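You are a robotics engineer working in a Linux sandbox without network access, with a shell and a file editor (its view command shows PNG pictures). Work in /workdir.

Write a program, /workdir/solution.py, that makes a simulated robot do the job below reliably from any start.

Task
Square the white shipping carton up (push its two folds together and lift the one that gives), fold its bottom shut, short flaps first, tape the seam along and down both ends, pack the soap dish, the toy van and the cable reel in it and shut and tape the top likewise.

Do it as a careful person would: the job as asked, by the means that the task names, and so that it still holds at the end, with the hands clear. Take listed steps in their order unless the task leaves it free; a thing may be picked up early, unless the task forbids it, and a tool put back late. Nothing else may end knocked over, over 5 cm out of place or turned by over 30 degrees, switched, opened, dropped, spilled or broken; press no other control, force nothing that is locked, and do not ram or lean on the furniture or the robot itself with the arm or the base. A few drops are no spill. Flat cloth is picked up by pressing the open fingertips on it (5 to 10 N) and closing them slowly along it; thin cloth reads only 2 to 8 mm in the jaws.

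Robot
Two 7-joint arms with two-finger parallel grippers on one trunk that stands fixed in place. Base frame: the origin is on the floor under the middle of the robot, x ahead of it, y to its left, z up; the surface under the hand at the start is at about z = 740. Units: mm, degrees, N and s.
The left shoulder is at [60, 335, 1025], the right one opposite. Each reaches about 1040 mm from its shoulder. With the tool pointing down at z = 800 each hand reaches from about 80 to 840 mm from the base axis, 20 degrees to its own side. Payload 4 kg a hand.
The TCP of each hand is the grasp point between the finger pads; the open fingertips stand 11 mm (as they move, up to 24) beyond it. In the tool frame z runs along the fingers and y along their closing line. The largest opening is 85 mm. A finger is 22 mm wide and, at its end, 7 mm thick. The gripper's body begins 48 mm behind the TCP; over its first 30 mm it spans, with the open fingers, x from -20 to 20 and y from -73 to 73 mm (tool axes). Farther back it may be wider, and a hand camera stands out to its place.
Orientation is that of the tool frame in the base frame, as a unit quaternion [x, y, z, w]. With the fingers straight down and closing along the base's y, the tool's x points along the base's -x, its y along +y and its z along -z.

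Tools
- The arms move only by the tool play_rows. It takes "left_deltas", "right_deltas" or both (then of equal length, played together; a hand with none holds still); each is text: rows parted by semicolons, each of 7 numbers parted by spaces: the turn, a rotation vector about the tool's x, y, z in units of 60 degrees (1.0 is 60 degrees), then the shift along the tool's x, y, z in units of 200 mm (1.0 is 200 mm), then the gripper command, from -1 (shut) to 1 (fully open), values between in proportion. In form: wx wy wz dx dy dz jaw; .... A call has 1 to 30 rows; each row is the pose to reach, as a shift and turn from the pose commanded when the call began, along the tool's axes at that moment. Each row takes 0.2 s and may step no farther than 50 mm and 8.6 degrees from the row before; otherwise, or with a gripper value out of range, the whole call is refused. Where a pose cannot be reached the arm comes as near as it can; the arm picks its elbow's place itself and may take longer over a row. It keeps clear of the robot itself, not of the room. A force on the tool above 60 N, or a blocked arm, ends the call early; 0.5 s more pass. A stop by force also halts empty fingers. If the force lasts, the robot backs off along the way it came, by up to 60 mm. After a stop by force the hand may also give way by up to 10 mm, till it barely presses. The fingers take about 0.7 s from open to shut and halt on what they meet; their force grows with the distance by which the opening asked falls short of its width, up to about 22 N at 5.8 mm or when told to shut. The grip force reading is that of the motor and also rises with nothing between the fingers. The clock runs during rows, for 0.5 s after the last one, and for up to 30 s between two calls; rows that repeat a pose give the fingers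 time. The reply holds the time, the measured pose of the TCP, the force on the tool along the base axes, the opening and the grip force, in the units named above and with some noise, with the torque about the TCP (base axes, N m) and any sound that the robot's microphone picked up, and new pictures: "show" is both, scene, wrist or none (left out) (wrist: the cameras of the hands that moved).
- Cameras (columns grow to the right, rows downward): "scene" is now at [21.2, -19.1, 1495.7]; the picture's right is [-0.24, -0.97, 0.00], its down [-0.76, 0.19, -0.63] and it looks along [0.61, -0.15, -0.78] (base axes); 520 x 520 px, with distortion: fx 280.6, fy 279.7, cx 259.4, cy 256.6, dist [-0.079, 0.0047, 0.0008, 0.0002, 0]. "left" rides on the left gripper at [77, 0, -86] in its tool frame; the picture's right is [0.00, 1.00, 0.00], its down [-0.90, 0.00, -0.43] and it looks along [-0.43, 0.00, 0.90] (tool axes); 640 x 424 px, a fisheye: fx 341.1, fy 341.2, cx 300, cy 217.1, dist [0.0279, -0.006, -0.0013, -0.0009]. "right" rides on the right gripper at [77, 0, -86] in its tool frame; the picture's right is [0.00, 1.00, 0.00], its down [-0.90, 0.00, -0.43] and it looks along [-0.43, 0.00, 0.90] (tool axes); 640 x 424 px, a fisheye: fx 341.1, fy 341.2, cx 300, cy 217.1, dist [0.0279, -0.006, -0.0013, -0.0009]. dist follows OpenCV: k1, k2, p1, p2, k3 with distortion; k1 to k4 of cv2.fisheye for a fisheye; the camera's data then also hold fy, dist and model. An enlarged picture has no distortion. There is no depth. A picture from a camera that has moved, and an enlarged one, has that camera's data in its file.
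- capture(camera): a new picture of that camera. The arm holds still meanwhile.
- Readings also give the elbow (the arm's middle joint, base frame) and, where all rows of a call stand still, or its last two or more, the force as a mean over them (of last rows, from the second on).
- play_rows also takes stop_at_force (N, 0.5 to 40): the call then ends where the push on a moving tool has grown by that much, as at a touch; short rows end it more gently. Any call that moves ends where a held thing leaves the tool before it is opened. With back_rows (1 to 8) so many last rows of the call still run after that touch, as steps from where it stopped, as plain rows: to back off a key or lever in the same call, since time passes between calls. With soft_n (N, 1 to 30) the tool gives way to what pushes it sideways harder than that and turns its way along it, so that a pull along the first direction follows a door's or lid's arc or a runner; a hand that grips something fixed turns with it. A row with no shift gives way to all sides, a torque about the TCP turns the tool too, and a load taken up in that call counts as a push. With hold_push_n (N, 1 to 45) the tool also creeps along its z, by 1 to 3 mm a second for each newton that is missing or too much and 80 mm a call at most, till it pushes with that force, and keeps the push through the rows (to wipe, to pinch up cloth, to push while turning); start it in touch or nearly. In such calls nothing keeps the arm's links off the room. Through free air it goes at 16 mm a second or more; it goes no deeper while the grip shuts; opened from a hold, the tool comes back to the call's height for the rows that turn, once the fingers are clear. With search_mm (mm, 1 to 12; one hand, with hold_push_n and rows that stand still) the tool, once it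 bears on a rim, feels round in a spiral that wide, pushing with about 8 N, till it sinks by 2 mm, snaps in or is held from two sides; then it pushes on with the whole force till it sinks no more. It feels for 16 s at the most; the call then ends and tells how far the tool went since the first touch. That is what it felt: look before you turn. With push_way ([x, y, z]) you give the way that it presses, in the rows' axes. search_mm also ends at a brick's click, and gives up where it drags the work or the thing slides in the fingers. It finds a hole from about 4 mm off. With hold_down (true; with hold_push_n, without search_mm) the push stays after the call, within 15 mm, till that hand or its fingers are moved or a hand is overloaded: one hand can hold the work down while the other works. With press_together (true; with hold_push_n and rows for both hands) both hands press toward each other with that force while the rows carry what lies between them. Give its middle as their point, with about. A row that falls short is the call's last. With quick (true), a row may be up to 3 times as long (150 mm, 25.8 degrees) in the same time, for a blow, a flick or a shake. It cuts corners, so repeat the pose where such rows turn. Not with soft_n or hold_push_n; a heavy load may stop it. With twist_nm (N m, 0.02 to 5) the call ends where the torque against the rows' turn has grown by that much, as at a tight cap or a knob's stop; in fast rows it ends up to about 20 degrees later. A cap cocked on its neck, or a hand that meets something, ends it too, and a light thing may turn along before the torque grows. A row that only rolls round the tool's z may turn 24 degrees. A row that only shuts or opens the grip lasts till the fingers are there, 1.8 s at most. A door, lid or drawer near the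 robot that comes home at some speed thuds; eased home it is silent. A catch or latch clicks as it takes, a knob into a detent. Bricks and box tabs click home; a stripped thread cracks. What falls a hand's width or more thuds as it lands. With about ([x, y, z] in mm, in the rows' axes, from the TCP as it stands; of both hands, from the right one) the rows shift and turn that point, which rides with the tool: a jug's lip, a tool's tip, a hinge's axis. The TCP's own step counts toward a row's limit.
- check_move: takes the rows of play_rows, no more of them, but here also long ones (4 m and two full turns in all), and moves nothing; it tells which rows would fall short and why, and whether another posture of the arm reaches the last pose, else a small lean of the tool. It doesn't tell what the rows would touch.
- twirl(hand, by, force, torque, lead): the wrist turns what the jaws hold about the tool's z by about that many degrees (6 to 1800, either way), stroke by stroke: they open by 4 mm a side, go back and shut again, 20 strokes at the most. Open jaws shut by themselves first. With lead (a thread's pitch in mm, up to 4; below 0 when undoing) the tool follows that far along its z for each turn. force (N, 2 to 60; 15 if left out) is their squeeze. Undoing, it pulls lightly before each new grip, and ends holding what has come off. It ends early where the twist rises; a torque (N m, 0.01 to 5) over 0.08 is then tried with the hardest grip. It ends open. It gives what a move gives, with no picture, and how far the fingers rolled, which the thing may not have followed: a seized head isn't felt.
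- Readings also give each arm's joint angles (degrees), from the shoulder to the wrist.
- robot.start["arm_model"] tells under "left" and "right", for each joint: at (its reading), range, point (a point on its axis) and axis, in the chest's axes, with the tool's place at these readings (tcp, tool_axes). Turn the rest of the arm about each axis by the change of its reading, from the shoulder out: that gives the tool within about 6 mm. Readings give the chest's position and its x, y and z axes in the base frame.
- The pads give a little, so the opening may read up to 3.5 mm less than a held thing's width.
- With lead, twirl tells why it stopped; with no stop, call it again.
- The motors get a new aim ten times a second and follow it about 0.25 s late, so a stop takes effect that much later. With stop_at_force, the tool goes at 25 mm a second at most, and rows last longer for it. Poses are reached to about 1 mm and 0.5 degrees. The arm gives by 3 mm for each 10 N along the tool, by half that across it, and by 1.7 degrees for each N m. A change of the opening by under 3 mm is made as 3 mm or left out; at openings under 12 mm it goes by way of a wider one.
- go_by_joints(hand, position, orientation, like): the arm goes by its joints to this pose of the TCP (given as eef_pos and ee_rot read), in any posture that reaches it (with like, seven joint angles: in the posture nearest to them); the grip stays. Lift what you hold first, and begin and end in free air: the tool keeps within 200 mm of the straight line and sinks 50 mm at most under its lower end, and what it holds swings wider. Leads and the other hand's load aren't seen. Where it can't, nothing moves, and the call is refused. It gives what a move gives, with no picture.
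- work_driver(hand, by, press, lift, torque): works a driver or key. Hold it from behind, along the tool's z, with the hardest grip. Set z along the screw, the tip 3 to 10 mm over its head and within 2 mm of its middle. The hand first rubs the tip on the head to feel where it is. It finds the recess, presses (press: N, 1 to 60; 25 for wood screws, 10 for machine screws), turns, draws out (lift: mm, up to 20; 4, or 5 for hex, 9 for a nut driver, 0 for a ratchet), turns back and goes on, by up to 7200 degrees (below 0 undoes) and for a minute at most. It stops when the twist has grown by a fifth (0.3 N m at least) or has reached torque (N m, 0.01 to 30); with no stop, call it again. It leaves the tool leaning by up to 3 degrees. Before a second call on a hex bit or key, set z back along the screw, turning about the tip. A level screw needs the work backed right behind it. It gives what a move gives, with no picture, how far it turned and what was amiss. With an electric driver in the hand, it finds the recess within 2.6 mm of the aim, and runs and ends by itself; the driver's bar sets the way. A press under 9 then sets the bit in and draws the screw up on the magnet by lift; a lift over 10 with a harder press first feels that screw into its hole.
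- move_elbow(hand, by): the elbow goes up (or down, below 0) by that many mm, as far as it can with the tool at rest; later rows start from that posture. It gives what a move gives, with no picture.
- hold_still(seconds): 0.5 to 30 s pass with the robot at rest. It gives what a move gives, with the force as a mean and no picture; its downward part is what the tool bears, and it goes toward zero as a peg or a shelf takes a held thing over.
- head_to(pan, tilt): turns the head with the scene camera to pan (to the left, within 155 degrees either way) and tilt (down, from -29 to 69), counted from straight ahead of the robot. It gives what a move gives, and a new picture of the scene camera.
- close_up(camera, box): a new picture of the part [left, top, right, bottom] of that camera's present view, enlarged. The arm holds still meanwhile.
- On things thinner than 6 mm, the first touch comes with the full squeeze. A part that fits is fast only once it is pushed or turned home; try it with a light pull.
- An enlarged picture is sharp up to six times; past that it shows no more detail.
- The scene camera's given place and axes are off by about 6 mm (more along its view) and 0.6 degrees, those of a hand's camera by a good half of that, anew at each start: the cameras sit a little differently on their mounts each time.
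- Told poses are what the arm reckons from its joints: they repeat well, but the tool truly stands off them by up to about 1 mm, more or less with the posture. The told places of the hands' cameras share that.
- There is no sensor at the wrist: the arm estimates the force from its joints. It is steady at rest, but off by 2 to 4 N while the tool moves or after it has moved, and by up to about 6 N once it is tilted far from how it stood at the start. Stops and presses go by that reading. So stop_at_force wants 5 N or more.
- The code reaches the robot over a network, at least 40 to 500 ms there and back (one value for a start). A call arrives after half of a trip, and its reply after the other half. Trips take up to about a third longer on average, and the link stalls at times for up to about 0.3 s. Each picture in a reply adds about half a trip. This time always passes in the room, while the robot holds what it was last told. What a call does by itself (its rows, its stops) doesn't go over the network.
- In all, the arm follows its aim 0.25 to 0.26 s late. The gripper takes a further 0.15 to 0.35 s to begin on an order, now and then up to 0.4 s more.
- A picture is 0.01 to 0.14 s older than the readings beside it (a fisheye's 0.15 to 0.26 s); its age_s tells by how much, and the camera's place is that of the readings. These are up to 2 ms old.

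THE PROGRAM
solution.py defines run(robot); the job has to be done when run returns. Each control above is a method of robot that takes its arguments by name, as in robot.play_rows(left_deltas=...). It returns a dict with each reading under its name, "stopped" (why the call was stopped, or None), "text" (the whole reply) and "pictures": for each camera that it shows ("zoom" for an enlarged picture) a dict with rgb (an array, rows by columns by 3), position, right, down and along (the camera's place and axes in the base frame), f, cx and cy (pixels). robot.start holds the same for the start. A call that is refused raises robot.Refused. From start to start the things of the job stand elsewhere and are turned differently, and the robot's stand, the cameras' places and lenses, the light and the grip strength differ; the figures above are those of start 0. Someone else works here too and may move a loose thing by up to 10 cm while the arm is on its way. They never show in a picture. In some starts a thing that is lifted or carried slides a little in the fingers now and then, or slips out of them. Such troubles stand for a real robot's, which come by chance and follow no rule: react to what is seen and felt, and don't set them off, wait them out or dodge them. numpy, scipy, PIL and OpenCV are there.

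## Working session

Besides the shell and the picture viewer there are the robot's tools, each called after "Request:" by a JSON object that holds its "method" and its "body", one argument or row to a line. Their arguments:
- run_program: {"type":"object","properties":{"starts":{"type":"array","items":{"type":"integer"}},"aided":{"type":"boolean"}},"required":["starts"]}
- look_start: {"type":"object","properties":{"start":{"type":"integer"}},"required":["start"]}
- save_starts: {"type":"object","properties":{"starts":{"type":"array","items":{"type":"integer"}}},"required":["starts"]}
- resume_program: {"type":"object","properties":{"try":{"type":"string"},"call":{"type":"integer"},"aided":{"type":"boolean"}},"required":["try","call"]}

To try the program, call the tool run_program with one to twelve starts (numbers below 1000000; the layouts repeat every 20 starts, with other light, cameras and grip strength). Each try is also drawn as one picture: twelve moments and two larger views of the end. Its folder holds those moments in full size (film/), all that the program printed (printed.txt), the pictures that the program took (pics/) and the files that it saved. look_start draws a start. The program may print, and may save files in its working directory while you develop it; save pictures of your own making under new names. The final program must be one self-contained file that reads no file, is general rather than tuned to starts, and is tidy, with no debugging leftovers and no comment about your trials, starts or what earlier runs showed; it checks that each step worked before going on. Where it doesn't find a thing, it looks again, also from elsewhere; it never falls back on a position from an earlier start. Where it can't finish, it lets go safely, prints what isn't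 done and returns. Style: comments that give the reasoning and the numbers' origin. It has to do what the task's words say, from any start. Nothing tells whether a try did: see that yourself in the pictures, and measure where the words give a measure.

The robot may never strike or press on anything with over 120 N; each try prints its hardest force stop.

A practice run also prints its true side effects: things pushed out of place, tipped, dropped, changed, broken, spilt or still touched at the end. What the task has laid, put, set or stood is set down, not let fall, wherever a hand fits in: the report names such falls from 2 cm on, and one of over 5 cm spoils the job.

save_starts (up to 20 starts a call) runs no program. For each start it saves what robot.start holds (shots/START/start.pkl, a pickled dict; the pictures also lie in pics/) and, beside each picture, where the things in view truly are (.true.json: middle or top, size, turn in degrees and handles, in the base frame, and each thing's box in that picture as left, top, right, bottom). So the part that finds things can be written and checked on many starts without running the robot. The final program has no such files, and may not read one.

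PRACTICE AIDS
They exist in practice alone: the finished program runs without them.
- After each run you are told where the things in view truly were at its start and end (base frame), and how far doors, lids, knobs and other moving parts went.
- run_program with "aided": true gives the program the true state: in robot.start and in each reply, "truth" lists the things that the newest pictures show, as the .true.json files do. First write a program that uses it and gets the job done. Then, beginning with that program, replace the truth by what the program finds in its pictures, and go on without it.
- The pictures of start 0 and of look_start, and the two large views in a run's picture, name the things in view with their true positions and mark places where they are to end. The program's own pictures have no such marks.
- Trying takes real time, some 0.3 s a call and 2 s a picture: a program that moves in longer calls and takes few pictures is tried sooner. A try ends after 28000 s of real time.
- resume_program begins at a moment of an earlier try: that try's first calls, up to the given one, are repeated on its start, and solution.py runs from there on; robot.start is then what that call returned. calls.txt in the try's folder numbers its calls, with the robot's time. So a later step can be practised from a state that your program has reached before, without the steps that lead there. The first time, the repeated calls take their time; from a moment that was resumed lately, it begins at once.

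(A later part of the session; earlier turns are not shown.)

Request:
{"method": "run_program", "body": {
  "starts": [84,85,86,87,88,89,90,91,92,93,94,95]
}}

```text
start 84: the program ran to its end; ended at 867 s after 423 calls; force stops 0; side effects: none; picture: runs/056_start84/film.png
truly, at the start (base frame, mm): soap dish middle [461.0, -168.0, 760.0], turned 7.0 degrees; white shipping carton inside top [296.0, 180.0, 813.0], turned -90.0 degrees; toy van middle [470.0, -252.0, 767.0], turned 7.0 degrees; cable reel middle [479.0, -327.0, 764.0], turned 7.0 degrees; white shipping carton left top flap middle [423.0, 211.0, 748.0], turned to 0.0 degrees (shut 90.0, open 0.0); white shipping carton front top flap middle [427.0, 181.0, 742.0], turned to 0.0 degrees (shut 90.0, open 0.0); carton leaflet middle [692.0, 93.0, 873.0], turned -92.0 degrees; picking board middle [470.0, -252.0, 744.0], turned 7.0 degrees; white shipping carton left wall middle [341.0, 211.0, 748.0], turned to 2.0 degrees (shut 90.0, open 0.0); white shipping carton back top flap middle [428.0, 41.0, 751.0], turned to 0.0 degrees (shut 90.0, open 0.0); blue tape gun middle [434.0, 423.0, 769.0], turned -14.0 degrees; white shipping carton right top flap middle [425.0, 11.0, 744.0], turned to -0.0 degrees (shut 90.0, open 0.0); white shipping carton back wall middle [342.0, 41.0, 751.0], turned to 178.0 degrees (shut 90.0, open 0.0); white shipping carton left bottom flap middle [258.0, 210.0, 748.0], turned to 0.0 degrees (shut 90.0, open 0.0); white shipping carton right wall middle [342.0, 10.0, 744.0], turned to 2.0 degrees (shut 90.0, open 0.0); white shipping carton front bottom flap middle [255.0, 180.0, 742.0], turned to 0.0 degrees (shut 90.0, open 0.0)
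truly, at the end (base frame, mm): white shipping carton middle [443.0, 22.0, 792.0], turned -137.0 degrees; blue tape gun middle [436.0, 424.0, 769.0], turned -13.0 degrees; white shipping carton left top flap middle [441.0, 118.0, 839.0], turned to 90.0 degrees (shut 90.0, open 0.0); white shipping carton back top flap middle [366.0, 98.0, 843.0], turned to 90.3 degrees (shut 90.0, open 0.0); picking board middle [470.0, -252.0, 744.0], turned 7.0 degrees; white shipping carton left wall middle [466.0, 143.0, 792.0], turned to 88.0 degrees (shut 90.0, open 0.0); white shipping carton back wall middle [341.0, 124.0, 792.0], turned to 92.0 degrees (shut 90.0, open 0.0)
truly, parts that move: white shipping carton left top flap turns from 90 (shut) to 0 (open) degrees: 0 at the start, 0 to 145.7 on the way, 90 at the end; white shipping carton front top flap turns from 90 (shut) to 0 (open) degrees: 0 at the start, -75.7 to 90.4 on the way, 90.3 at the end; white shipping carton left wall turns from 90 (shut) to 0 (open) degrees: 2 at the start, 2 to 135 on the way, 88 at the end; white shipping carton back top flap turns from 90 (shut) to 0 (open) degrees: 0 at the start, -74.2 to 90.3 on the way, 90.3 at the end; white shipping carton right top flap turns from 90 (shut) to 0 (open) degrees: -0 at the start, -0.6 to 148 on the way, 90.2 at the end; white shipping carton back wall turns from 90 (shut) to 0 (open) degrees: 178 at the start, 45 to 178 on the way, 92 at the end; white shipping carton left bottom flap turns from 90 (shut) to 0 (open) degrees: 0 at the start, 0 to 143.1 on the way, 89.7 at the end; white shipping carton right wall turns from 90 (shut) to 0 (open) degrees: 2 at the start, 2 to 135 on the way, 88 at the end
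END t867

start 85: the program ran to its end; ended at 970 s after 428 calls; force stops 0; side effects: none; picture: runs/056_start85/film.png
truly, at the start (base frame, mm): soap dish middle [566.0, -134.0, 760.0], turned -61.0 degrees; white shipping carton inside top [409.0, 203.0, 813.0], turned -98.0 degrees; toy van middle [492.0, -175.0, 767.0], turned -61.0 degrees; cable reel middle [426.0, -211.0, 764.0], turned -61.0 degrees; white shipping carton left wall middle [457.0, 227.0, 748.0], turned to 2.0 degrees (shut 90.0, open 0.0); white shipping carton left bottom flap middle [376.0, 238.0, 748.0], turned to 0.0 degrees (shut 90.0, open 0.0); blue tape gun middle [508.0, 445.0, 769.0], turned -21.0 degrees; picking board middle [492.0, -175.0, 744.0], turned -61.0 degrees; white shipping carton left top flap middle [539.0, 216.0, 748.0], turned to 0.0 degrees (shut 90.0, open 0.0); white shipping carton front bottom flap middle [368.0, 209.0, 742.0], turned to 0.0 degrees (shut 90.0, open 0.0); white shipping carton front top flap middle [539.0, 186.0, 742.0], turned to 0.0 degrees (shut 90.0, open 0.0); white shipping carton right wall middle [430.0, 29.0, 744.0], turned to 2.0 degrees (shut 90.0, open 0.0); white shipping carton back wall middle [434.0, 59.0, 751.0], turned to 178.0 degrees (shut 90.0, open 0.0); white shipping carton back top flap middle [520.0, 47.0, 751.0], turned to 0.0 degrees (shut 90.0, open 0.0); white shipping carton right bottom flap middle [348.0, 40.0, 744.0], turned to -0.0 degrees (shut 90.0, open 0.0); white shipping carton back bottom flap middle [349.0, 71.0, 751.0], turned to 0.0 degrees (shut 90.0, open 0.0)
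truly, at the end (base frame, mm): white shipping carton middle [473.0, 22.0, 792.0], turned -137.0 degrees; blue tape gun middle [517.0, 444.0, 769.0], turned -21.0 degrees; white shipping carton left top flap middle [472.0, 116.0, 839.0], turned to 90.0 degrees (shut 90.0, open 0.0); white shipping carton back top flap middle [395.0, 97.0, 843.0], turned to 90.3 degrees (shut 90.0, open 0.0); white shipping carton back wall middle [371.0, 123.0, 792.0], turned to 92.8 degrees (shut 90.0, open 0.0); white shipping carton left wall middle [497.0, 141.0, 792.0], turned to 87.2 degrees (shut 90.0, open 0.0)
truly, parts that move: white shipping carton left wall turns from 90 (shut) to 0 (open) degrees: 2 at the start, 2 to 135 on the way, 87.2 at the end; white shipping carton left bottom flap turns from 90 (shut) to 0 (open) degrees: 0 at the start, 0 to 148.6 on the way, 89.7 at the end; white shipping carton left top flap turns from 90 (shut) to 0 (open) degrees: 0 at the start, -0.8 to 146.4 on the way, 90 at the end; white shipping carton front bottom flap turns from 90 (shut) to 0 (open) degrees: 0 at the start, 0 to 90.3 on the way, 90.2 at the end; white shipping carton front top flap turns from 90 (shut) to 0 (open) degrees: 0 at the start, -75.2 to 90.4 on the way, 90.3 at the end; white shipping carton right wall turns from 90 (shut) to 0 (open) degrees: 2 at the start, 2 to 135 on the way, 87.2 at the end; white shipping carton back wall turns from 90 (shut) to 0 (open) degrees: 178 at the start, 45 to 178 on the way, 92.8 at the end; white shipping carton back top flap turns from 90 (shut) to 0 (open) degrees: 0 at the start, -73.1 to 90.3 on the way, 90.3 at the end
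Trouble: stopped in row 4 (left hand): the held thing left the tool; the commanded pose is now the measured one
END t970

start 86: the program ran to its end; ended at 977 s after 417 calls; force stops 0; side effects: none; picture: runs/056_start86/film.png
truly, at the start (base frame, mm): soap dish middle [435.0, -443.0, 760.0], turned 177.0 degrees; white shipping carton inside top [295.0, 20.0, 813.0], turned -93.0 degrees; toy van middle [440.0, -359.0, 767.0], turned 177.0 degrees; cable reel middle [445.0, -284.0, 764.0], turned 177.0 degrees; picking board middle [440.0, -359.0, 744.0], turned 177.0 degrees; carton leaflet middle [703.0, 4.0, 873.0], turned -92.0 degrees; white shipping carton left top flap middle [423.0, 43.0, 748.0], turned to 0.0 degrees (shut 90.0, open 0.0); white shipping carton front top flap middle [425.0, 13.0, 742.0], turned to 0.0 degrees (shut 90.0, open 0.0); white shipping carton back top flap middle [418.0, -127.0, 751.0], turned to 0.0 degrees (shut 90.0, open 0.0); white shipping carton left wall middle [341.0, 48.0, 748.0], turned to 2.0 degrees (shut 90.0, open 0.0); white shipping carton right top flap middle [413.0, -156.0, 744.0], turned to -0.0 degrees (shut 90.0, open 0.0); white shipping carton back wall middle [332.0, -122.0, 751.0], turned to 178.0 degrees (shut 90.0, open 0.0); white shipping carton right wall middle [330.0, -152.0, 744.0], turned to 2.0 degrees (shut 90.0, open 0.0); white shipping carton left bottom flap middle [259.0, 52.0, 748.0], turned to 0.0 degrees (shut 90.0, open 0.0); white shipping carton front bottom flap middle [253.0, 22.0, 742.0], turned to 0.0 degrees (shut 90.0, open 0.0); white shipping carton back bottom flap middle [246.0, -117.0, 751.0], turned to 0.0 degrees (shut 90.0, open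 0.0)
truly, at the end (base frame, mm): white shipping carton middle [458.0, 9.0, 792.0], turned -140.0 degrees; blue tape gun middle [458.0, 354.0, 769.0], turned -6.0 degrees; picking board middle [440.0, -359.0, 744.0], turned 177.0 degrees; white shipping carton left top flap middle [461.0, 104.0, 839.0], turned to 90.0 degrees (shut 90.0, open 0.0); white shipping carton back top flap middle [385.0, 88.0, 843.0], turned to 90.3 degrees (shut 90.0, open 0.0)
truly, parts that move: white shipping carton left top flap turns from 90 (shut) to 0 (open) degrees: 0 at the start, 0 to 148.1 on the way, 90 at the end; white shipping carton front top flap turns from 90 (shut) to 0 (open) degrees: 0 at the start, -74.7 to 90.3 on the way, 90.3 at the end; white shipping carton back top flap turns from 90 (shut) to 0 (open) degrees: 0 at the start, -74.1 to 90.3 on the way, 90.3 at the end; white shipping carton left wall turns from 90 (shut) to 0 (open) degrees: 2 at the start, 2 to 135 on the way, 87.9 at the end; white shipping carton right top flap turns from 90 (shut) to 0 (open) degrees: -0 at the start, -0.2 to 145.8 on the way, 90 at the end; white shipping carton back wall turns from 90 (shut) to 0 (open) degrees: 178 at the start, 45 to 178 on the way, 92.1 at the end; white shipping carton right wall turns from 90 (shut) to 0 (open) degrees: 2 at the start, 2 to 135 on the way, 87.9 at the end; white shipping carton left bottom flap turns from 90 (shut) to 0 (open) degrees: 0 at the start, 0 to 160 on the way, 89.7 at the end
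END t976

start 87: the program ran to its end; ended at 1884 s after 674 calls; force stops 0; side effects: order gun on the floor; picture: runs/056_start87/film.png
truly, at the start (base frame, mm): soap dish middle [660.0, -284.0, 760.0], turned -122.0 degrees; white shipping carton inside top [370.0, 229.0, 813.0], turned -97.0 degrees; toy van middle [588.0, -240.0, 767.0], turned -122.0 degrees; cable reel middle [524.0, -200.0, 764.0], turned -122.0 degrees; white shipping carton left wall middle [418.0, 253.0, 748.0], turned to 2.0 degrees (shut 90.0, open 0.0); white shipping carton left top flap middle [500.0, 243.0, 748.0], turned to 0.0 degrees (shut 90.0, open 0.0); white shipping carton front top flap middle [500.0, 212.0, 742.0], turned to 0.0 degrees (shut 90.0, open 0.0); white shipping carton left bottom flap middle [337.0, 263.0, 748.0], turned to 0.0 degrees (shut 90.0, open 0.0); white shipping carton front bottom flap middle [329.0, 234.0, 742.0], turned to 0.0 degrees (shut 90.0, open 0.0); blue tape gun middle [492.0, 495.0, 769.0], turned 9.0 degrees; white shipping carton back wall middle [397.0, 84.0, 751.0], turned to 178.0 degrees (shut 90.0, open 0.0); white shipping carton back top flap middle [483.0, 74.0, 751.0], turned to 0.0 degrees (shut 90.0, open 0.0); carton leaflet middle [729.0, 163.0, 873.0], turned -89.0 degrees; white shipping carton right wall middle [394.0, 54.0, 744.0], turned to 2.0 degrees (shut 90.0, open 0.0); picking board middle [588.0, -240.0, 744.0], turned -122.0 degrees; white shipping carton back bottom flap middle [312.0, 95.0, 751.0], turned to 0.0 degrees (shut 90.0, open 0.0)
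truly, at the end (base frame, mm): white shipping carton middle [462.0, 11.0, 792.0], turned -138.0 degrees; white shipping carton left top flap middle [462.0, 105.0, 839.0], turned to 90.0 degrees (shut 90.0, open 0.0); white shipping carton back top flap middle [385.0, 87.0, 843.0], turned to 90.3 degrees (shut 90.0, open 0.0)
truly, parts that move: white shipping carton left wall turns from 90 (shut) to 0 (open) degrees: 2 at the start, 2 to 135 on the way, 87.3 at the end; white shipping carton left top flap turns from 90 (shut) to 0 (open) degrees: 0 at the start, 0 to 146.6 on the way, 90 at the end; white shipping carton front top flap turns from 90 (shut) to 0 (open) degrees: 0 at the start, -75.3 to 90.3 on the way, 90.3 at the end; white shipping carton left bottom flap turns from 90 (shut) to 0 (open) degrees: 0 at the start, 0 to 148.1 on the way, 89.7 at the end; white shipping carton front bottom flap turns from 90 (shut) to 0 (open) degrees: 0 at the start, 0 to 90.3 on the way, 90.2 at the end; white shipping carton back wall turns from 90 (shut) to 0 (open) degrees: 178 at the start, 45 to 178 on the way, 92.7 at the end; white shipping carton back top flap turns from 90 (shut) to 0 (open) degrees: 0 at the start, -73.7 to 90.3 on the way, 90.3 at the end; white shipping carton right wall turns from 90 (shut) to 0 (open) degrees: 2 at the start, 2 to 135 on the way, 87.3 at the end
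Trouble: stopped in row 11 (left hand): the held thing left the tool; the commanded pose is now the measured one
Trouble: stopped in row 12 (left hand): the held thing left the tool; the commanded pose is now the measured one
Trouble: the tape gun is not to be seen
Trouble: the tape gun is not to be seen
Trouble: the tape gun is not to be seen
Trouble: the tape gun is not to be seen
Trouble: the tape gun is not to be seen
Trouble: the tape gun is not to be seen
Trouble: the tape gun is not to be seen
FAIL 14 tape the top

start 88: the program ran to its end; ended at 895 s after 402 calls; force stops 0; side effects: none; picture: runs/056_start88/film.png
truly, at the start (base frame, mm): soap dish middle [432.0, -409.0, 760.0], turned -170.0 degrees; white shipping carton inside top [395.0, 110.0, 813.0], turned -90.0 degrees; toy van middle [416.0, -326.0, 767.0], turned -170.0 degrees; cable reel middle [403.0, -252.0, 764.0], turned -170.0 degrees; white shipping carton left wall middle [440.0, 140.0, 748.0], turned to 2.0 degrees (shut 90.0, open 0.0); white shipping carton left bottom flap middle [358.0, 140.0, 748.0], turned to 0.0 degrees (shut 90.0, open 0.0); white shipping carton left top flap middle [522.0, 140.0, 748.0], turned to 0.0 degrees (shut 90.0, open 0.0); white shipping carton front bottom flap middle [354.0, 110.0, 742.0], turned to 0.0 degrees (shut 90.0, open 0.0); white shipping carton front top flap middle [526.0, 110.0, 742.0], turned to 0.0 degrees (shut 90.0, open 0.0); picking board middle [416.0, -326.0, 744.0], turned -170.0 degrees; white shipping carton back wall middle [440.0, -30.0, 751.0], turned to 178.0 degrees (shut 90.0, open 0.0); white shipping carton back bottom flap middle [354.0, -30.0, 751.0], turned to 0.0 degrees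 (shut 90.0, open 0.0); white shipping carton back top flap middle [526.0, -30.0, 751.0], turned to 0.0 degrees (shut 90.0, open 0.0); white shipping carton right wall middle [440.0, -60.0, 744.0], turned to 2.0 degrees (shut 90.0, open 0.0); blue tape gun middle [489.0, 361.0, 769.0], turned 0.0 degrees; white shipping carton right bottom flap middle [358.0, -60.0, 744.0], turned to -0.0 degrees (shut 90.0, open 0.0)
truly, at the end (base frame, mm): white shipping carton middle [463.0, 10.0, 792.0], turned -138.0 degrees; blue tape gun middle [492.0, 362.0, 769.0], turned 1.0 degrees; picking board middle [416.0, -326.0, 744.0], turned -170.0 degrees; white shipping carton left top flap middle [463.0, 105.0, 839.0], turned to 90.3 degrees (shut 90.0, open 0.0); white shipping carton back top flap middle [386.0, 86.0, 843.0], turned to 90.3 degrees (shut 90.0, open 0.0)
truly, parts that move: white shipping carton left wall turns from 90 (shut) to 0 (open) degrees: 2 at the start, 2 to 135 on the way, 87.2 at the end; white shipping carton left bottom flap turns from 90 (shut) to 0 (open) degrees: 0 at the start, 0 to 151.2 on the way, 89.7 at the end; white shipping carton left top flap turns from 90 (shut) to 0 (open) degrees: 0 at the start, -0.5 to 149.4 on the way, 90.3 at the end; white shipping carton front bottom flap turns from 90 (shut) to 0 (open) degrees: 0 at the start, 0 to 90.3 on the way, 90.2 at the end; white shipping carton front top flap turns from 90 (shut) to 0 (open) degrees: 0 at the start, -75.5 to 90.4 on the way, 90.3 at the end; white shipping carton back wall turns from 90 (shut) to 0 (open) degrees: 178 at the start, 45 to 178 on the way, 92.8 at the end; white shipping carton back bottom flap turns from 90 (shut) to 0 (open) degrees: 0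 at the start, 0 to 90.3 on the way, 90 at the end; white shipping carton back top flap turns from 90 (shut) to 0 (open) degrees: 0 at the start, -72.1 to 90.4 on the way, 90.3 at the end
END t895

start 89: the program ran to its end; ended at 906 s after 428 calls; force stops 0; side effects: none; picture: runs/056_start89/film.png
truly, at the start (base frame, mm): soap dish middle [558.0, -192.0, 760.0], turned 10.0 degrees; white shipping carton inside top [342.0, 163.0, 813.0], turned -79.0 degrees; toy van middle [572.0, -276.0, 767.0], turned 10.0 degrees; cable reel middle [585.0, -349.0, 764.0], turned 10.0 degrees; white shipping carton left top flap middle [461.0, 217.0, 748.0], turned to 0.0 degrees (shut 90.0, open 0.0); white shipping carton front top flap middle [471.0, 188.0, 742.0], turned to 0.0 degrees (shut 90.0, open 0.0); white shipping carton left wall middle [380.0, 201.0, 748.0], turned to 2.0 degrees (shut 90.0, open 0.0); picking board middle [572.0, -276.0, 744.0], turned 10.0 degrees; blue tape gun middle [474.0, 425.0, 769.0], turned -3.0 degrees; white shipping carton back top flap middle [498.0, 51.0, 751.0], turned to 0.0 degrees (shut 90.0, open 0.0); white shipping carton left bottom flap middle [299.0, 185.0, 748.0], turned to 0.0 degrees (shut 90.0, open 0.0); white shipping carton front bottom flap middle [301.0, 154.0, 742.0], turned to 0.0 degrees (shut 90.0, open 0.0); white shipping carton back wall middle [413.0, 34.0, 751.0], turned to 178.0 degrees (shut 90.0, open 0.0); white shipping carton right top flap middle [500.0, 20.0, 744.0], turned to -0.0 degrees (shut 90.0, open 0.0); carton leaflet middle [771.0, 103.0, 873.0], turned -97.0 degrees; white shipping carton right wall middle [419.0, 4.0, 744.0], turned to 2.0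 degrees (shut 90.0, open 0.0)
truly, at the end (base frame, mm): white shipping carton middle [462.0, 9.0, 792.0], turned -138.0 degrees; blue tape gun middle [475.0, 420.0, 769.0], turned -3.0 degrees; white shipping carton left top flap middle [461.0, 104.0, 839.0], turned to 90.2 degrees (shut 90.0, open 0.0); white shipping carton back top flap middle [385.0, 85.0, 843.0], turned to 90.3 degrees (shut 90.0, open 0.0)
truly, parts that move: white shipping carton left top flap turns from 90 (shut) to 0 (open) degrees: 0 at the start, -0.3 to 149.3 on the way, 90.2 at the end; white shipping carton front top flap turns from 90 (shut) to 0 (open) degrees: 0 at the start, -75.4 to 90.4 on the way, 90.3 at the end; white shipping carton left wall turns from 90 (shut) to 0 (open) degrees: 2 at the start, 2 to 135 on the way, 87.9 at the end; white shipping carton back top flap turns from 90 (shut) to 0 (open) degrees: 0 at the start, -74.2 to 90.4 on the way, 90.3 at the end; white shipping carton left bottom flap turns from 90 (shut) to 0 (open) degrees: 0 at the start, 0 to 147.7 on the way, 89.7 at the end; white shipping carton front bottom flap turns from 90 (shut) to 0 (open) degrees: 0 at the start, 0 to 90.4 on the way, 90.2 at the end; white shipping carton back wall turns from 90 (shut) to 0 (open) degrees: 178 at the start, 45 to 178 on the way, 92.1 at the end; white shipping carton right top flap turns from 90 (shut) to 0 (open) degrees: -0 at the start, -0.3 to 147.2 on the way, 90.2 at the end
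END t906

start 90: the program ran to its end; ended at 823 s after 424 calls; force stops 0; side effects: none; picture: runs/056_start90/film.png
truly, at the start (base frame, mm): soap dish middle [473.0, -321.0, 760.0], turned 70.0 degrees; white shipping carton inside top [370.0, 29.0, 813.0], turned -88.0 degrees; toy van middle [553.0, -350.0, 767.0], turned 70.0 degrees; cable reel middle [624.0, -375.0, 764.0], turned 70.0 degrees; picking board middle [553.0, -350.0, 744.0], turned 70.0 degrees; white shipping carton left top flap middle [496.0, 63.0, 748.0], turned to 0.0 degrees (shut 90.0, open 0.0); white shipping carton front top flap middle [501.0, 33.0, 742.0], turned to 0.0 degrees (shut 90.0, open 0.0); white shipping carton left wall middle [413.0, 61.0, 748.0], turned to 2.0 degrees (shut 90.0, open 0.0); blue tape gun middle [456.0, 313.0, 769.0], turned -23.0 degrees; carton leaflet middle [786.0, 23.0, 873.0], turned -89.0 degrees; white shipping carton left bottom flap middle [331.0, 58.0, 748.0], turned to 0.0 degrees (shut 90.0, open 0.0); white shipping carton front bottom flap middle [328.0, 28.0, 742.0], turned to 0.0 degrees (shut 90.0, open 0.0); white shipping carton back top flap middle [505.0, -107.0, 751.0], turned to 0.0 degrees (shut 90.0, open 0.0); white shipping carton right top flap middle [502.0, -137.0, 744.0], turned to -0.0 degrees (shut 90.0, open 0.0); white shipping carton right wall middle [419.0, -140.0, 744.0], turned to 2.0 degrees (shut 90.0, open 0.0); white shipping carton back wall middle [418.0, -109.0, 751.0], turned to 178.0 degrees (shut 90.0, open 0.0)
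truly, at the end (base frame, mm): white shipping carton middle [460.0, 8.0, 792.0], turned -139.0 degrees; blue tape gun middle [459.0, 308.0, 769.0], turned -24.0 degrees; white shipping carton left top flap middle [461.0, 104.0, 839.0], turned to 90.0 degrees (shut 90.0, open 0.0); white shipping carton back top flap middle [386.0, 87.0, 843.0], turned to 90.3 degrees (shut 90.0, open 0.0); picking board middle [553.0, -350.0, 744.0], turned 70.0 degrees
truly, parts that move: white shipping carton left top flap turns from 90 (shut) to 0 (open) degrees: 0 at the start, -1.4 to 147.3 on the way, 90 at the end; white shipping carton front top flap turns from 90 (shut) to 0 (open) degrees: 0 at the start, -75.1 to 90.3 on the way, 90.3 at the end; white shipping carton left wall turns from 90 (shut) to 0 (open) degrees: 2 at the start, 2 to 135 on the way, 88.8 at the end; white shipping carton left bottom flap turns from 90 (shut) to 0 (open) degrees: 0 at the start, 0 to 159.5 on the way, 89.7 at the end; white shipping carton front bottom flap turns from 90 (shut) to 0 (open) degrees: 0 at the start, 0 to 90.4 on the way, 90.2 at the end; white shipping carton back top flap turns from 90 (shut) to 0 (open) degrees: 0 at the start, -73.1 to 90.3 on the way, 90.3 at the end; white shipping carton right top flap turns from 90 (shut) to 0 (open) degrees: -0 at the start, -0.4 to 147.6 on the way, 90 at the end; white shipping carton right wall turns from 90 (shut) to 0 (open) degrees: 2 at the start, 2 to 135 on the way, 88.8 at the end
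END t823

start 91: the program ran to its end; ended at 885 s after 422 calls; force stops 0; side effects: none; picture: runs/056_start91/film.png
truly, at the start (base frame, mm): soap dish middle [596.0, -184.0, 760.0], turned -80.0 degrees; white shipping carton inside top [372.0, 250.0, 813.0], turned -104.0 degrees; toy van middle [512.0, -199.0, 767.0], turned -80.0 degrees; cable reel middle [438.0, -211.0, 764.0], turned -80.0 degrees; white shipping carton left top flap middle [502.0, 249.0, 748.0], turned to 0.0 degrees (shut 90.0, open 0.0); white shipping carton left wall middle [422.0, 268.0, 748.0], turned to 2.0 degrees (shut 90.0, open 0.0); white shipping carton front top flap middle [499.0, 219.0, 742.0], turned to 0.0 degrees (shut 90.0, open 0.0); blue tape gun middle [444.0, 493.0, 769.0], turned 4.0 degrees; white shipping carton left bottom flap middle [342.0, 288.0, 748.0], turned to 0.0 degrees (shut 90.0, open 0.0); picking board middle [512.0, -199.0, 744.0], turned -80.0 degrees; white shipping carton front bottom flap middle [331.0, 259.0, 742.0], turned to 0.0 degrees (shut 90.0, open 0.0); white shipping carton right top flap middle [455.0, 54.0, 744.0], turned to -0.0 degrees (shut 90.0, open 0.0); white shipping carton back top flap middle [466.0, 83.0, 751.0], turned to 0.0 degrees (shut 90.0, open 0.0); carton leaflet middle [793.0, 161.0, 873.0], turned -98.0 degrees; white shipping carton back wall middle [382.0, 103.0, 751.0], turned to 178.0 degrees (shut 90.0, open 0.0); white shipping carton right wall middle [375.0, 74.0, 744.0], turned to 2.0 degrees (shut 90.0, open 0.0)
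truly, at the end (base frame, mm): white shipping carton middle [461.0, 12.0, 792.0], turned -138.0 degrees; blue tape gun middle [444.0, 494.0, 769.0], turned 4.0 degrees; white shipping carton left top flap middle [461.0, 106.0, 839.0], turned to 90.1 degrees (shut 90.0, open 0.0); white shipping carton back top flap middle [385.0, 88.0, 843.0], turned to 90.3 degrees (shut 90.0, open 0.0)
truly, parts that move: white shipping carton left top flap turns from 90 (shut) to 0 (open) degrees: 0 at the start, -0.4 to 146.8 on the way, 90.1 at the end; white shipping carton left wall turns from 90 (shut) to 0 (open) degrees: 2 at the start, 2 to 135 on the way, 87.3 at the end; white shipping carton front top flap turns from 90 (shut) to 0 (open) degrees: 0 at the start, -74.9 to 90.4 on the way, 90.3 at the end; white shipping carton left bottom flap turns from 90 (shut) to 0 (open) degrees: 0 at the start, 0 to 149.4 on the way, 89.7 at the end; white shipping carton front bottom flap turns from 90 (shut) to 0 (open) degrees: 0 at the start, 0 to 90.3 on the way, 90.2 at the end; white shipping carton right top flap turns from 90 (shut) to 0 (open) degrees: -0 at the start, -0.9 to 148.1 on the way, 90.2 at the end; white shipping carton back top flap turns from 90 (shut) to 0 (open) degrees: 0 at the start, -73.3 to 90.3 on the way, 90.3 at the end; white shipping carton back wall turns from 90 (shut) to 0 (open) degrees: 178 at the start, 45 to 178 on the way, 92.7 at the end
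END t885

start 92: the program ran to its end; ended at 869 s after 427 calls; force stops 0; side effects: none; picture: runs/056_start92/film.png
truly, at the start (base frame, mm): white shipping carton middle [370.0, 267.0, 742.0], turned -97.0 degrees; soap dish middle [433.0, -96.0, 760.0], turned -8.0 degrees; white shipping carton inside top [326.0, 272.0, 813.0], turned -97.0 degrees; toy van middle [421.0, -180.0, 767.0], turned -8.0 degrees; cable reel middle [410.0, -254.0, 764.0], turned -8.0 degrees; blue tape gun middle [417.0, 470.0, 769.0], turned 5.0 degrees; white shipping carton left top flap middle [455.0, 287.0, 748.0], turned to 0.0 degrees (shut 90.0, open 0.0); white shipping carton left wall middle [374.0, 297.0, 748.0], turned to 2.0 degrees (shut 90.0, open 0.0); white shipping carton front top flap middle [456.0, 257.0, 742.0], turned to 0.0 degrees (shut 90.0, open 0.0); picking board middle [421.0, -180.0, 744.0], turned -8.0 degrees; carton leaflet middle [712.0, 255.0, 873.0], turned -91.0 degrees; white shipping carton left bottom flap middle [292.0, 307.0, 748.0], turned to 0.0 degrees (shut 90.0, open 0.0); white shipping carton right top flap middle [431.0, 88.0, 744.0], turned to -0.0 degrees (shut 90.0, open 0.0); white shipping carton front bottom flap middle [284.0, 278.0, 742.0], turned to 0.0 degrees (shut 90.0, open 0.0); white shipping carton back top flap middle [439.0, 118.0, 751.0], turned to 0.0 degrees (shut 90.0, open 0.0); white shipping carton right wall middle [350.0, 98.0, 744.0], turned to 2.0 degrees (shut 90.0, open 0.0)
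truly, at the end (base frame, mm): white shipping carton middle [464.0, 33.0, 792.0], turned -135.0 degrees; blue tape gun middle [418.0, 472.0, 769.0], turned 6.0 degrees; white shipping carton left top flap middle [460.0, 128.0, 839.0], turned to 90.2 degrees (shut 90.0, open 0.0); white shipping carton back top flap middle [385.0, 107.0, 843.0], turned to 90.3 degrees (shut 90.0, open 0.0); white shipping carton left wall middle [484.0, 154.0, 792.0], turned to 88.2 degrees (shut 90.0, open 0.0); white shipping carton back wall middle [360.0, 132.0, 792.0], turned to 91.8 degrees (shut 90.0, open 0.0)
truly, parts that move: white shipping carton left top flap turns from 90 (shut) to 0 (open) degrees: 0 at the start, -1.2 to 149.4 on the way, 90.2 at the end; white shipping carton left wall turns from 90 (shut) to 0 (open) degrees: 2 at the start, 2 to 135 on the way, 88.2 at the end; white shipping carton front top flap turns from 90 (shut) to 0 (open) degrees: 0 at the start, -76.6 to 90.4 on the way, 90.3 at the end; white shipping carton left bottom flap turns from 90 (shut) to 0 (open) degrees: 0 at the start, 0 to 151.3 on the way, 89.7 at the end; white shipping carton right top flap turns from 90 (shut) to 0 (open) degrees: -0 at the start, -0 to 147.2 on the way, 90.2 at the end; white shipping carton front bottom flap turns from 90 (shut) to 0 (open) degrees: 0 at the start, 0 to 90.4 on the way, 90.2 at the end; white shipping carton back top flap turns from 90 (shut) to 0 (open) degrees: 0 at the start, -74.2 to 90.4 on the way, 90.3 at the end; white shipping carton right wall turns from 90 (shut) to 0 (open) degrees: 2 at the start, 2 to 135 on the way, 88.2 at the end
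END t869

start 93: the program ran to its end; ended at 1415 s after 609 calls; force stops 0; side effects: none; picture: runs/056_start93/film.png
truly, at the start (base frame, mm): soap dish middle [497.0, -267.0, 760.0], turned 39.0 degrees; white shipping carton inside top [395.0, 110.0, 813.0], turned -90.0 degrees; toy van middle [550.0, -333.0, 767.0], turned 39.0 degrees; cable reel middle [597.0, -392.0, 764.0], turned 39.0 degrees; white shipping carton left wall middle [440.0, 140.0, 748.0], turned to 2.0 degrees (shut 90.0, open 0.0); white shipping carton left top flap middle [522.0, 140.0, 748.0], turned to 0.0 degrees (shut 90.0, open 0.0); white shipping carton front top flap middle [526.0, 110.0, 742.0], turned to 0.0 degrees (shut 90.0, open 0.0); white shipping carton left bottom flap middle [358.0, 140.0, 748.0], turned to 0.0 degrees (shut 90.0, open 0.0); white shipping carton back wall middle [440.0, -30.0, 751.0], turned to 178.0 degrees (shut 90.0, open 0.0); white shipping carton front bottom flap middle [354.0, 110.0, 742.0], turned to 0.0 degrees (shut 90.0, open 0.0); white shipping carton back top flap middle [526.0, -30.0, 751.0], turned to 0.0 degrees (shut 90.0, open 0.0); white shipping carton back bottom flap middle [354.0, -30.0, 751.0], turned to 0.0 degrees (shut 90.0, open 0.0); picking board middle [550.0, -333.0, 744.0], turned 39.0 degrees; blue tape gun middle [462.0, 319.0, 769.0], turned -6.0 degrees; carton leaflet middle [783.0, 90.0, 873.0], turned -91.0 degrees
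truly, at the end (base frame, mm): white shipping carton middle [462.0, 1.0, 792.0], turned -137.0 degrees; blue tape gun middle [467.0, 317.0, 769.0], turned -4.0 degrees; white shipping carton left top flap middle [459.0, 95.0, 839.0], turned to 90.1 degrees (shut 90.0, open 0.0); picking board middle [550.0, -333.0, 744.0], turned 39.0 degrees; white shipping carton back top flap middle [383.0, 74.0, 843.0], turned to 90.3 degrees (shut 90.0, open 0.0)
truly, parts that move: white shipping carton left wall turns from 90 (shut) to 0 (open) degrees: 2 at the start, 2 to 135 on the way, 87.2 at the end; white shipping carton left top flap turns from 90 (shut) to 0 (open) degrees: 0 at the start, -0.3 to 145.5 on the way, 90.1 at the end; white shipping carton front top flap turns from 90 (shut) to 0 (open) degrees: 0 at the start, -74.8 to 90.4 on the way, 90.3 at the end; white shipping carton left bottom flap turns from 90 (shut) to 0 (open) degrees: 0 at the start, 0 to 146.1 on the way, 89.7 at the end; white shipping carton back wall turns from 90 (shut) to 0 (open) degrees: 178 at the start, 45 to 178 on the way, 92.8 at the end; white shipping carton front bottom flap turns from 90 (shut) to 0 (open) degrees: 0 at the start, 0 to 90.3 on the way, 90.2 at the end; white shipping carton back top flap turns from 90 (shut) to 0 (open) degrees: 0 at the start, -74.2 to 90.4 on the way, 90.3 at the end; white shipping carton back bottom flap turns from 90 (shut) to 0 (open) degrees: 0 at the start, 0 to 90.4 on the way, 90.2 at the end
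Trouble: the tape does not cover the seam and both ends
Trouble: stopped in row 26 (left hand): the held thing left the tool; the commanded pose is now the measured one
END t1414

start 94: the program ran to its end; ended at 867 s after 434 calls; force stops 0; side effects: none; picture: runs/056_start94/film.png
truly, at the start (base frame, mm): soap dish middle [513.0, -115.0, 760.0], turned -37.0 degrees; white shipping carton inside top [320.0, 275.0, 813.0], turned -85.0 degrees; toy van middle [462.0, -183.0, 767.0], turned -37.0 degrees; cable reel middle [417.0, -243.0, 764.0], turned -37.0 degrees; white shipping carton left top flap middle [444.0, 316.0, 748.0], turned to 0.0 degrees (shut 90.0, open 0.0); white shipping carton front top flap middle [451.0, 286.0, 742.0], turned to 0.0 degrees (shut 90.0, open 0.0); white shipping carton left wall middle [362.0, 309.0, 748.0], turned to 2.0 degrees (shut 90.0, open 0.0); white shipping carton right bottom flap middle [298.0, 102.0, 744.0], turned to -0.0 degrees (shut 90.0, open 0.0); white shipping carton back wall middle [377.0, 139.0, 751.0], turned to 178.0 degrees (shut 90.0, open 0.0); white shipping carton back bottom flap middle [291.0, 132.0, 751.0], turned to 0.0 degrees (shut 90.0, open 0.0); white shipping carton back top flap middle [463.0, 147.0, 751.0], turned to 0.0 degrees (shut 90.0, open 0.0); picking board middle [462.0, -183.0, 744.0], turned -37.0 degrees; white shipping carton left bottom flap middle [280.0, 301.0, 748.0], turned to 0.0 degrees (shut 90.0, open 0.0); white shipping carton front bottom flap middle [279.0, 271.0, 742.0], turned to 0.0 degrees (shut 90.0, open 0.0); carton leaflet middle [721.0, 148.0, 873.0], turned -90.0 degrees; blue tape gun middle [440.0, 551.0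, 769.0], turned 16.0 degrees
truly, at the end (base frame, mm): white shipping carton middle [463.0, 33.0, 792.0], turned -136.0 degrees; white shipping carton left top flap middle [460.0, 127.0, 839.0], turned to 90.0 degrees (shut 90.0, open 0.0); white shipping carton back top flap middle [384.0, 107.0, 843.0], turned to 90.3 degrees (shut 90.0, open 0.0); blue tape gun middle [444.0, 551.0, 769.0], turned 17.0 degrees; white shipping carton left wall middle [485.0, 153.0, 792.0], turned to 87.2 degrees (shut 90.0, open 0.0); white shipping carton back wall middle [360.0, 133.0, 792.0], turned to 92.8 degrees (shut 90.0, open 0.0)
truly, parts that move: white shipping carton left top flap turns from 90 (shut) to 0 (open) degrees: 0 at the start, 0 to 146.4 on the way, 90 at the end; white shipping carton front top flap turns from 90 (shut) to 0 (open) degrees: 0 at the start, -76 to 90.4 on the way, 90.3 at the end; white shipping carton left wall turns from 90 (shut) to 0 (open) degrees: 2 at the start, 2 to 135 on the way, 87.2 at the end; white shipping carton right bottom flap turns from 90 (shut) to 0 (open) degrees: -0 at the start, -0 to 145.2 on the way, 89.7 at the end; white shipping carton back wall turns from 90 (shut) to 0 (open) degrees: 178 at the start, 45 to 178 on the way, 92.8 at the end; white shipping carton back bottom flap turns from 90 (shut) to 0 (open) degrees: 0 at the start, 0 to 90.4 on the way, 90 at the end; white shipping carton back top flap turns from 90 (shut) to 0 (open) degrees: 0 at the start, -72.9 to 90.3 on the way, 90.3 at the end; white shipping carton left bottom flap turns from 90 (shut) to 0 (open) degrees: 0 at the start, 0 to 149.5 on the way, 89.7 at the end
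Trouble: stopped in row 19 (right hand): the held thing left the tool; the commanded pose is now the measured one
END t867

start 95: the program ran to its end; ended at 4332 s after 1210 calls; force stops 0; side effects: none; picture: runs/056_start95/film.png
truly, at the start (base frame, mm): soap dish middle [484.0, -229.0, 760.0], turned 3.0 degrees; white shipping carton inside top [384.0, 131.0, 813.0], turned -89.0 degrees; toy van middle [489.0, -314.0, 767.0], turned 3.0 degrees; cable reel middle [493.0, -389.0, 764.0], turned 3.0 degrees; picking board middle [489.0, -314.0, 744.0], turned 3.0 degrees; white shipping carton left wall middle [428.0, 161.0, 748.0], turned to 2.0 degrees (shut 90.0, open 0.0); white shipping carton left top flap middle [510.0, 162.0, 748.0], turned to 0.0 degrees (shut 90.0, open 0.0); white shipping carton front top flap middle [515.0, 132.0, 742.0], turned to 0.0 degrees (shut 90.0, open 0.0); white shipping carton left bottom flap middle [345.0, 160.0, 748.0], turned to 0.0 degrees (shut 90.0, open 0.0); white shipping carton right wall middle [430.0, -39.0, 744.0], turned to 2.0 degrees (shut 90.0, open 0.0); white shipping carton right top flap middle [513.0, -38.0, 744.0], turned to -0.0 degrees (shut 90.0, open 0.0); white shipping carton front bottom flap middle [342.0, 130.0, 742.0], turned to 0.0 degrees (shut 90.0, open 0.0); white shipping carton back wall middle [430.0, -9.0, 751.0], turned to 178.0 degrees (shut 90.0, open 0.0); white shipping carton back top flap middle [516.0, -8.0, 751.0], turned to 0.0 degrees (shut 90.0, open 0.0); white shipping carton right bottom flap middle [348.0, -40.0, 744.0], turned to -0.0 degrees (shut 90.0, open 0.0); white shipping carton back bottom flap middle [344.0, -10.0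, 751.0], turned to 0.0 degrees (shut 90.0, open 0.0)
truly, at the end (base frame, mm): white shipping carton middle [463.0, 12.0, 792.0], turned -138.0 degrees; toy van middle [423.0, 50.0, 762.0], turned 133.0 degrees; blue tape gun middle [444.0, 519.0, 782.0], turned 88.0 degrees; white shipping carton back top flap middle [380.0, 93.0, 865.0], turned to 51.2 degrees (shut 90.0, open 0.0); picking board middle [489.0, -314.0, 744.0], turned 3.0 degrees; white shipping carton left top flap middle [462.0, 106.0, 840.0], turned to 88.6 degrees (shut 90.0, open 0.0)
truly, parts that move: white shipping carton left wall turns from 90 (shut) to 0 (open) degrees: 2 at the start, 2 to 135 on the way, 87.3 at the end; white shipping carton left top flap turns from 90 (shut) to 0 (open) degrees: 0 at the start, -1.4 to 146.1 on the way, 88.6 at the end; white shipping carton front top flap turns from 90 (shut) to 0 (open) degrees: 0 at the start, -75.4 to 87.3 on the way, 51 at the end; white shipping carton left bottom flap turns from 90 (shut) to 0 (open) degrees: 0 at the start, 0 to 149.5 on the way, 89.8 at the end; white shipping carton right wall turns from 90 (shut) to 0 (open) degrees: 2 at the start, 2 to 135 on the way, 87.3 at the end; white shipping carton right top flap turns from 90 (shut) to 0 (open) degrees: -0 at the start, -1.1 to 148.6 on the way, 89.7 at the end; white shipping carton front bottom flap turns from 90 (shut) to 0 (open) degrees: 0 at the start, 0 to 90.4 on the way, 90.2 at the end; white shipping carton back wall turns from 90 (shut) to 0 (open) degrees: 178 at the start, 45 to 178 on the way, 92.7 at the end
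Trouble: stopped in row 8 (left hand): the held thing left the tool; the commanded pose is now the measured one
Trouble: the tape gun does not come to lie hub up
Trouble: the tape gun does not come to lie hub up
Trouble: the tape gun does not come to lie hub up
Trouble: the tape gun does not come to lie hub up
Trouble: the tape gun does not come to lie hub up
Trouble: the tape gun does not come to lie hub up
Trouble: the tape gun does not come to lie hub up
FAIL 14 tape the top
```

```bash
cd /workdir; for s in 87; do n=$(grep -n "TROUBLE" runs/056_start$s/log.txt | sed -n 1p | cut -d: -f1); sed -n "$((n-8)),$((n+3))p" runs/056_start$s/log.txt | cut -c1-220; echo ...; grep -n "TROUBLE\|LOC.*gun\|^==" runs/056_start$s/log.txt | cut -c1-200 | head -48; n=$(grep -n "TROUBLE" runs/056_start$s/log.txt | sed -n 2p | cut -d: -f1); sed -n "$((n-8)),$((n+3))p" runs/056_start$s/log.txt | cut -c1-220; done
```

```text
155 t316 JOINTS left [376 480 1162] [38 -31 51 105 9 64 28]
156 t318 JOINTS left [413 480 1151] [24 -14 40 102 7 62 25]
157 t320 JOINTS left [469 467 1097] [18 2 33 98 6 61 20]
158 t321 JOINTS left [497 468 1022] [3 15 18 96 7 59 14]
159 t322 JOINTS left [496 470 1009] [-8 15 7 97 6 58 10]
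160 t323 JOINTS left [495 468 1001] [-18 16 -3 98 5 57 5]
161 t324 JOINTS left [495 466 997] [-30 16 -15 98 5 55 0]
   TEXT 162 heard: thud / stopped in row 11 (left hand): the held thing left the tool; the commanded pose is now the measured one
!! TROUBLE 162 put_back:1284 travel:664 go:1729 go:585 stopped in row 11 (left hand): the held thing left the tool; the commanded pose is now the measured one
162 t327 travel | L p[498 470 1110] e[0.0 0.0 0.0] F[-1.9 0.9 -0.5] M[-0.1 -0.3 0.0] w0 q[-22 14 -5 78 1 80 -53]
163 t328 grip | L p[498 470 1110] e[-0.2 0.2 -0.5] F[-3.0 0.4 -0.5] M[0.0 -0.4 0.1] w0 q[-22 15 -5 78 1 80 -52]
165 t330 retreat | L p[493 468 1150] e[-0.2 0.3 -0.0] F[-2.5 -0.8 -0.3] M[0.1 -0.3 0.0] w0 q[-22 14 -5 72 1 86 -52] | R p[389 -390 1191] e[-0.2 -0.2 0.1] F[0.6 0.3 0.1] M[-0.1 -0.1 0.1] w71 q[-17 5 -8 74 2 102 2]
...
2:== 0 find the things
10:  LOC 2 tape gun 1 guess [460 420 0] seen [494.5 497.0 9.2] 0.91
15:== 1 square the carton
34:== 2 stand it bottom up
49:== 3 fold the short bottom flaps
55:== 4 fold the long bottom flaps
69:== 5 tape the bottom
72:  LOC 16 tape gun 1 guess [494 497 9] seen [491.1 493.2 8.9] 1.00
80:  LOC 17 tape gun 1 guess [0 0 20 0] seen [12.9 1.7 1.5 -13.6] 0.91
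88:  LOC 18 tape gun 1 guess [0 0 20 0] seen [14.5 4.6 39.7 -17.1] 0.88
168:!! TROUBLE 162 put_back:1284 travel:664 go:1729 go:585 stopped in row 11 (left hand): the held thing left the tool; the commanded pose is now the measured one
176:  LOC 20 tape gun 1 guess [470 380 0] seen [818.0 467.7 296.2 0.0 180.0] 0.54
179:  LOC 21 tape gun 1 guess [818 468 296 0 180] seen [816.8 472.4 295.2 0.0 180.0] 0.76
187:!! TROUBLE 181 park:679 travel:664 go:1729 go:583 left hand out of reach, approached as far as the arm can: row 1 (row 1: joint 5, 7 at its end (1 is at the shoulder); short by 3.0 mm and 5.0 degr
212:  LOC 22 tape gun 1 guess [470 380 0] seen [830.0 480.4 294.2 0.0 180.0] 0.50
215:  LOC 23 tape gun 1 guess [830 480 294 0 180] seen [824.2 478.8 294.0 0.0 180.0] 0.76
223:!! TROUBLE 216 park:679 travel:664 go:1729 go:583 left hand out of reach, approached as far as the arm can: row 1 (row 1: joint 5, 7 at its end (1 is at the shoulder); short by 3.0 mm and 6.0 degr
246:  LOC 24 tape gun 1 guess [470 380 0] seen [439.4 434.3 298.7 0.0 180.0] 0.63
249:  LOC 25 tape gun 1 guess [439 434 299 0 180] seen [437.4 438.2 299.0 0.0 180.0] 0.42
265:  LOC 26 tape gun 1 guess [470 380 0] seen [423.1 494.2 89.5 0.0 180.0] 0.56
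268:  LOC 27 tape gun 1 guess [423 494 89 0 180] seen [418.5 490.3 87.6 0.0 180.0] 0.58
279:  LOC 28 tape gun 1 guess [470 380 0] seen [423.1 415.9 269.2 0.0 0.0] 0.95
282:  LOC 29 tape gun 1 guess [423 416 269 0 0] seen [417.4 411.0 270.5 0.0 0.0] 0.76
296:  LOC 30 tape gun 1 guess [470 380 0] seen [529.7 513.0 9.0 0.0 0.0] 0.85
299:  LOC 31 tape gun 1 guess [530 513 9 0 0] seen [523.5 509.8 8.9 0.0 0.0] 0.61
308:== 6 lay it down
323:== 7 stand it top up
333:== 8 spread the top flaps
340:== 9 pack the soap dish
360:== 10 pack the toy van
382:== 11 pack the cable reel
400:== 12 fold the short top flaps
406:== 13 fold the long top flaps
420:== 14 tape the top
428:  LOC 54 tape gun 1 guess [491 493 9] seen [490.7 494.4 9.0] 1.00
436:  LOC 55 tape gun 1 guess [0 0 20 0] seen [12.5 3.7 3.2 -13.3] 0.91
445:  LOC 56 tape gun 1 guess [0 0 20 0] seen [14.9 4.4 40.0 -17.2] 0.87
513:!! TROUBLE 526 put_back:1283 unwind:627 go:1729 go:585 stopped in row 12 (left hand): the held thing left the tool; the commanded pose is now the measured one
539:  LOC 58 tape gun 1 guess [470 380 0] seen [366.9 33.4 29.5 0.0 180.0] 0.24
542:  LOC 59 tape gun 1 guess [470 380 0] seen [375.4 30.2 39.5 0.0 180.0] 0.22
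545:  LOC 60 tape gun 1 guess [470 380 0] seen [370.3 31.3 39.1 0.0 180.0] 0.24
548:  LOC 61 tape gun 1 guess [470 380 0] seen [446.4 98.7 72.5 0.0 180.0] 0.30
549:!! TROUBLE 563 attempt:1680 recover:1295 bring_to:1131 find:714 the tape gun is not to be seen
555:  LOC 62 tape gun 1 guess [470 380 0] seen [366.4 33.4 29.3 0.0 180.0] 0.24
558:  LOC 63 tape gun 1 guess [470 380 0] seen [375.6 29.8 39.4 0.0 180.0] 0.21
561:  LOC 64 tape gun 1 guess [470 380 0] seen [368.2 33.1 31.9 0.0 180.0] 0.26
564:  LOC 65 tape gun 1 guess [470 380 0] seen [446.5 98.5 72.7 0.0 180.0] 0.31
565:!! TROUBLE 581 attempt:1680 recover:1295 bring_to:1131 find:714 the tape gun is not to be seen
  LOC 21 tape gun 1 guess [818 468 296 0 180] seen [816.8 472.4 295.2 0.0 180.0] 0.76
175 t364 travel | L p[816 466 993] e[-0.1 -0.2 -0.6] F[-3.4 1.7 0.1] M[-0.3 -0.3 0.0] w0 q[-4 50 18 44 -19 62 -134]
   TEXT 176 stopped in row 5 (left hand): the force on the tool changed by as much as was asked; the commanded pose now lies on the row's line, as far along as the tool got
176 t372 come_down | L p[817 465 823] e[0.0 0.0 0.0] F[-3.1 0.5 0.5] M[0.1 -0.4 0.2] w0 q[-4 58 14 60 -21 39 -130]
177 t373 slide | L p[817 465 823] e[0.2 0.0 6.9] F[-3.7 -1.6 6.5] M[0.2 -0.2 0.2] w0 q[-4 58 14 59 -21 39 -130]
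178 t390 slide | L p[416 410 819] e[-1.2 0.9 3.3] F[-1.5 1.2 -0.5] M[-0.2 -0.1 -0.1] w0 q[-30 26 -18 144 -21 -14 -116]
179 t392 retreat | L p[399 408 855] e[-1.6 1.1 3.0] F[-1.0 0.2 -1.3] M[0.1 -0.1 0.1] w0 q[-30 16 -17 144 -22 -5 -115] | R p[391 -390 1191] e[0.9 -0.1 0.3] F[-0.2 -0.8 -0.5] M[-0.0 0.2 0.1] w71 q[-16 6 -8 74 2 102 2]
   TEXT 181 left hand out of reach, approached as far as the arm can: row 1 (row 1: joint 5, 7 at its end (1 is at the shoulder); short by 3.0 mm and 5.0 degrees)
!! TROUBLE 181 park:679 travel:664 go:1729 go:583 left hand out of reach, approached as far as the arm can: row 1 (row 1: joint 5, 7 at its end (1 is at the shoulder); short by 3.0 mm and 5.0 degrees)
181 t404 travel | L p[390 395 1152] e[0.0 0.0 0.0] F[-0.5 -0.6 -1.1] M[0.1 -0.0 0.0] w0 q[-43 6 -37 82 -175 -95 -175] | R p[389 -390 1151] e[0.0 0.0 0.0] F[-0.2 -0.4 0.8] M[0.1 -0.0 -0.1] w71 q[-16 5 -8 82 2 95 2]
182 t404 unwind | L p[390 395 1152] e[0.1 0.1 -0.1] F[-0.5 -0.6 -1.0] M[0.1 -0.0 0.0] w0 q[-43 7 -37 82 -175 -95 -175]
183 t406 JOINTS left [447 462 1162] [-42 7 -36 82 -164 -83 -164]
```

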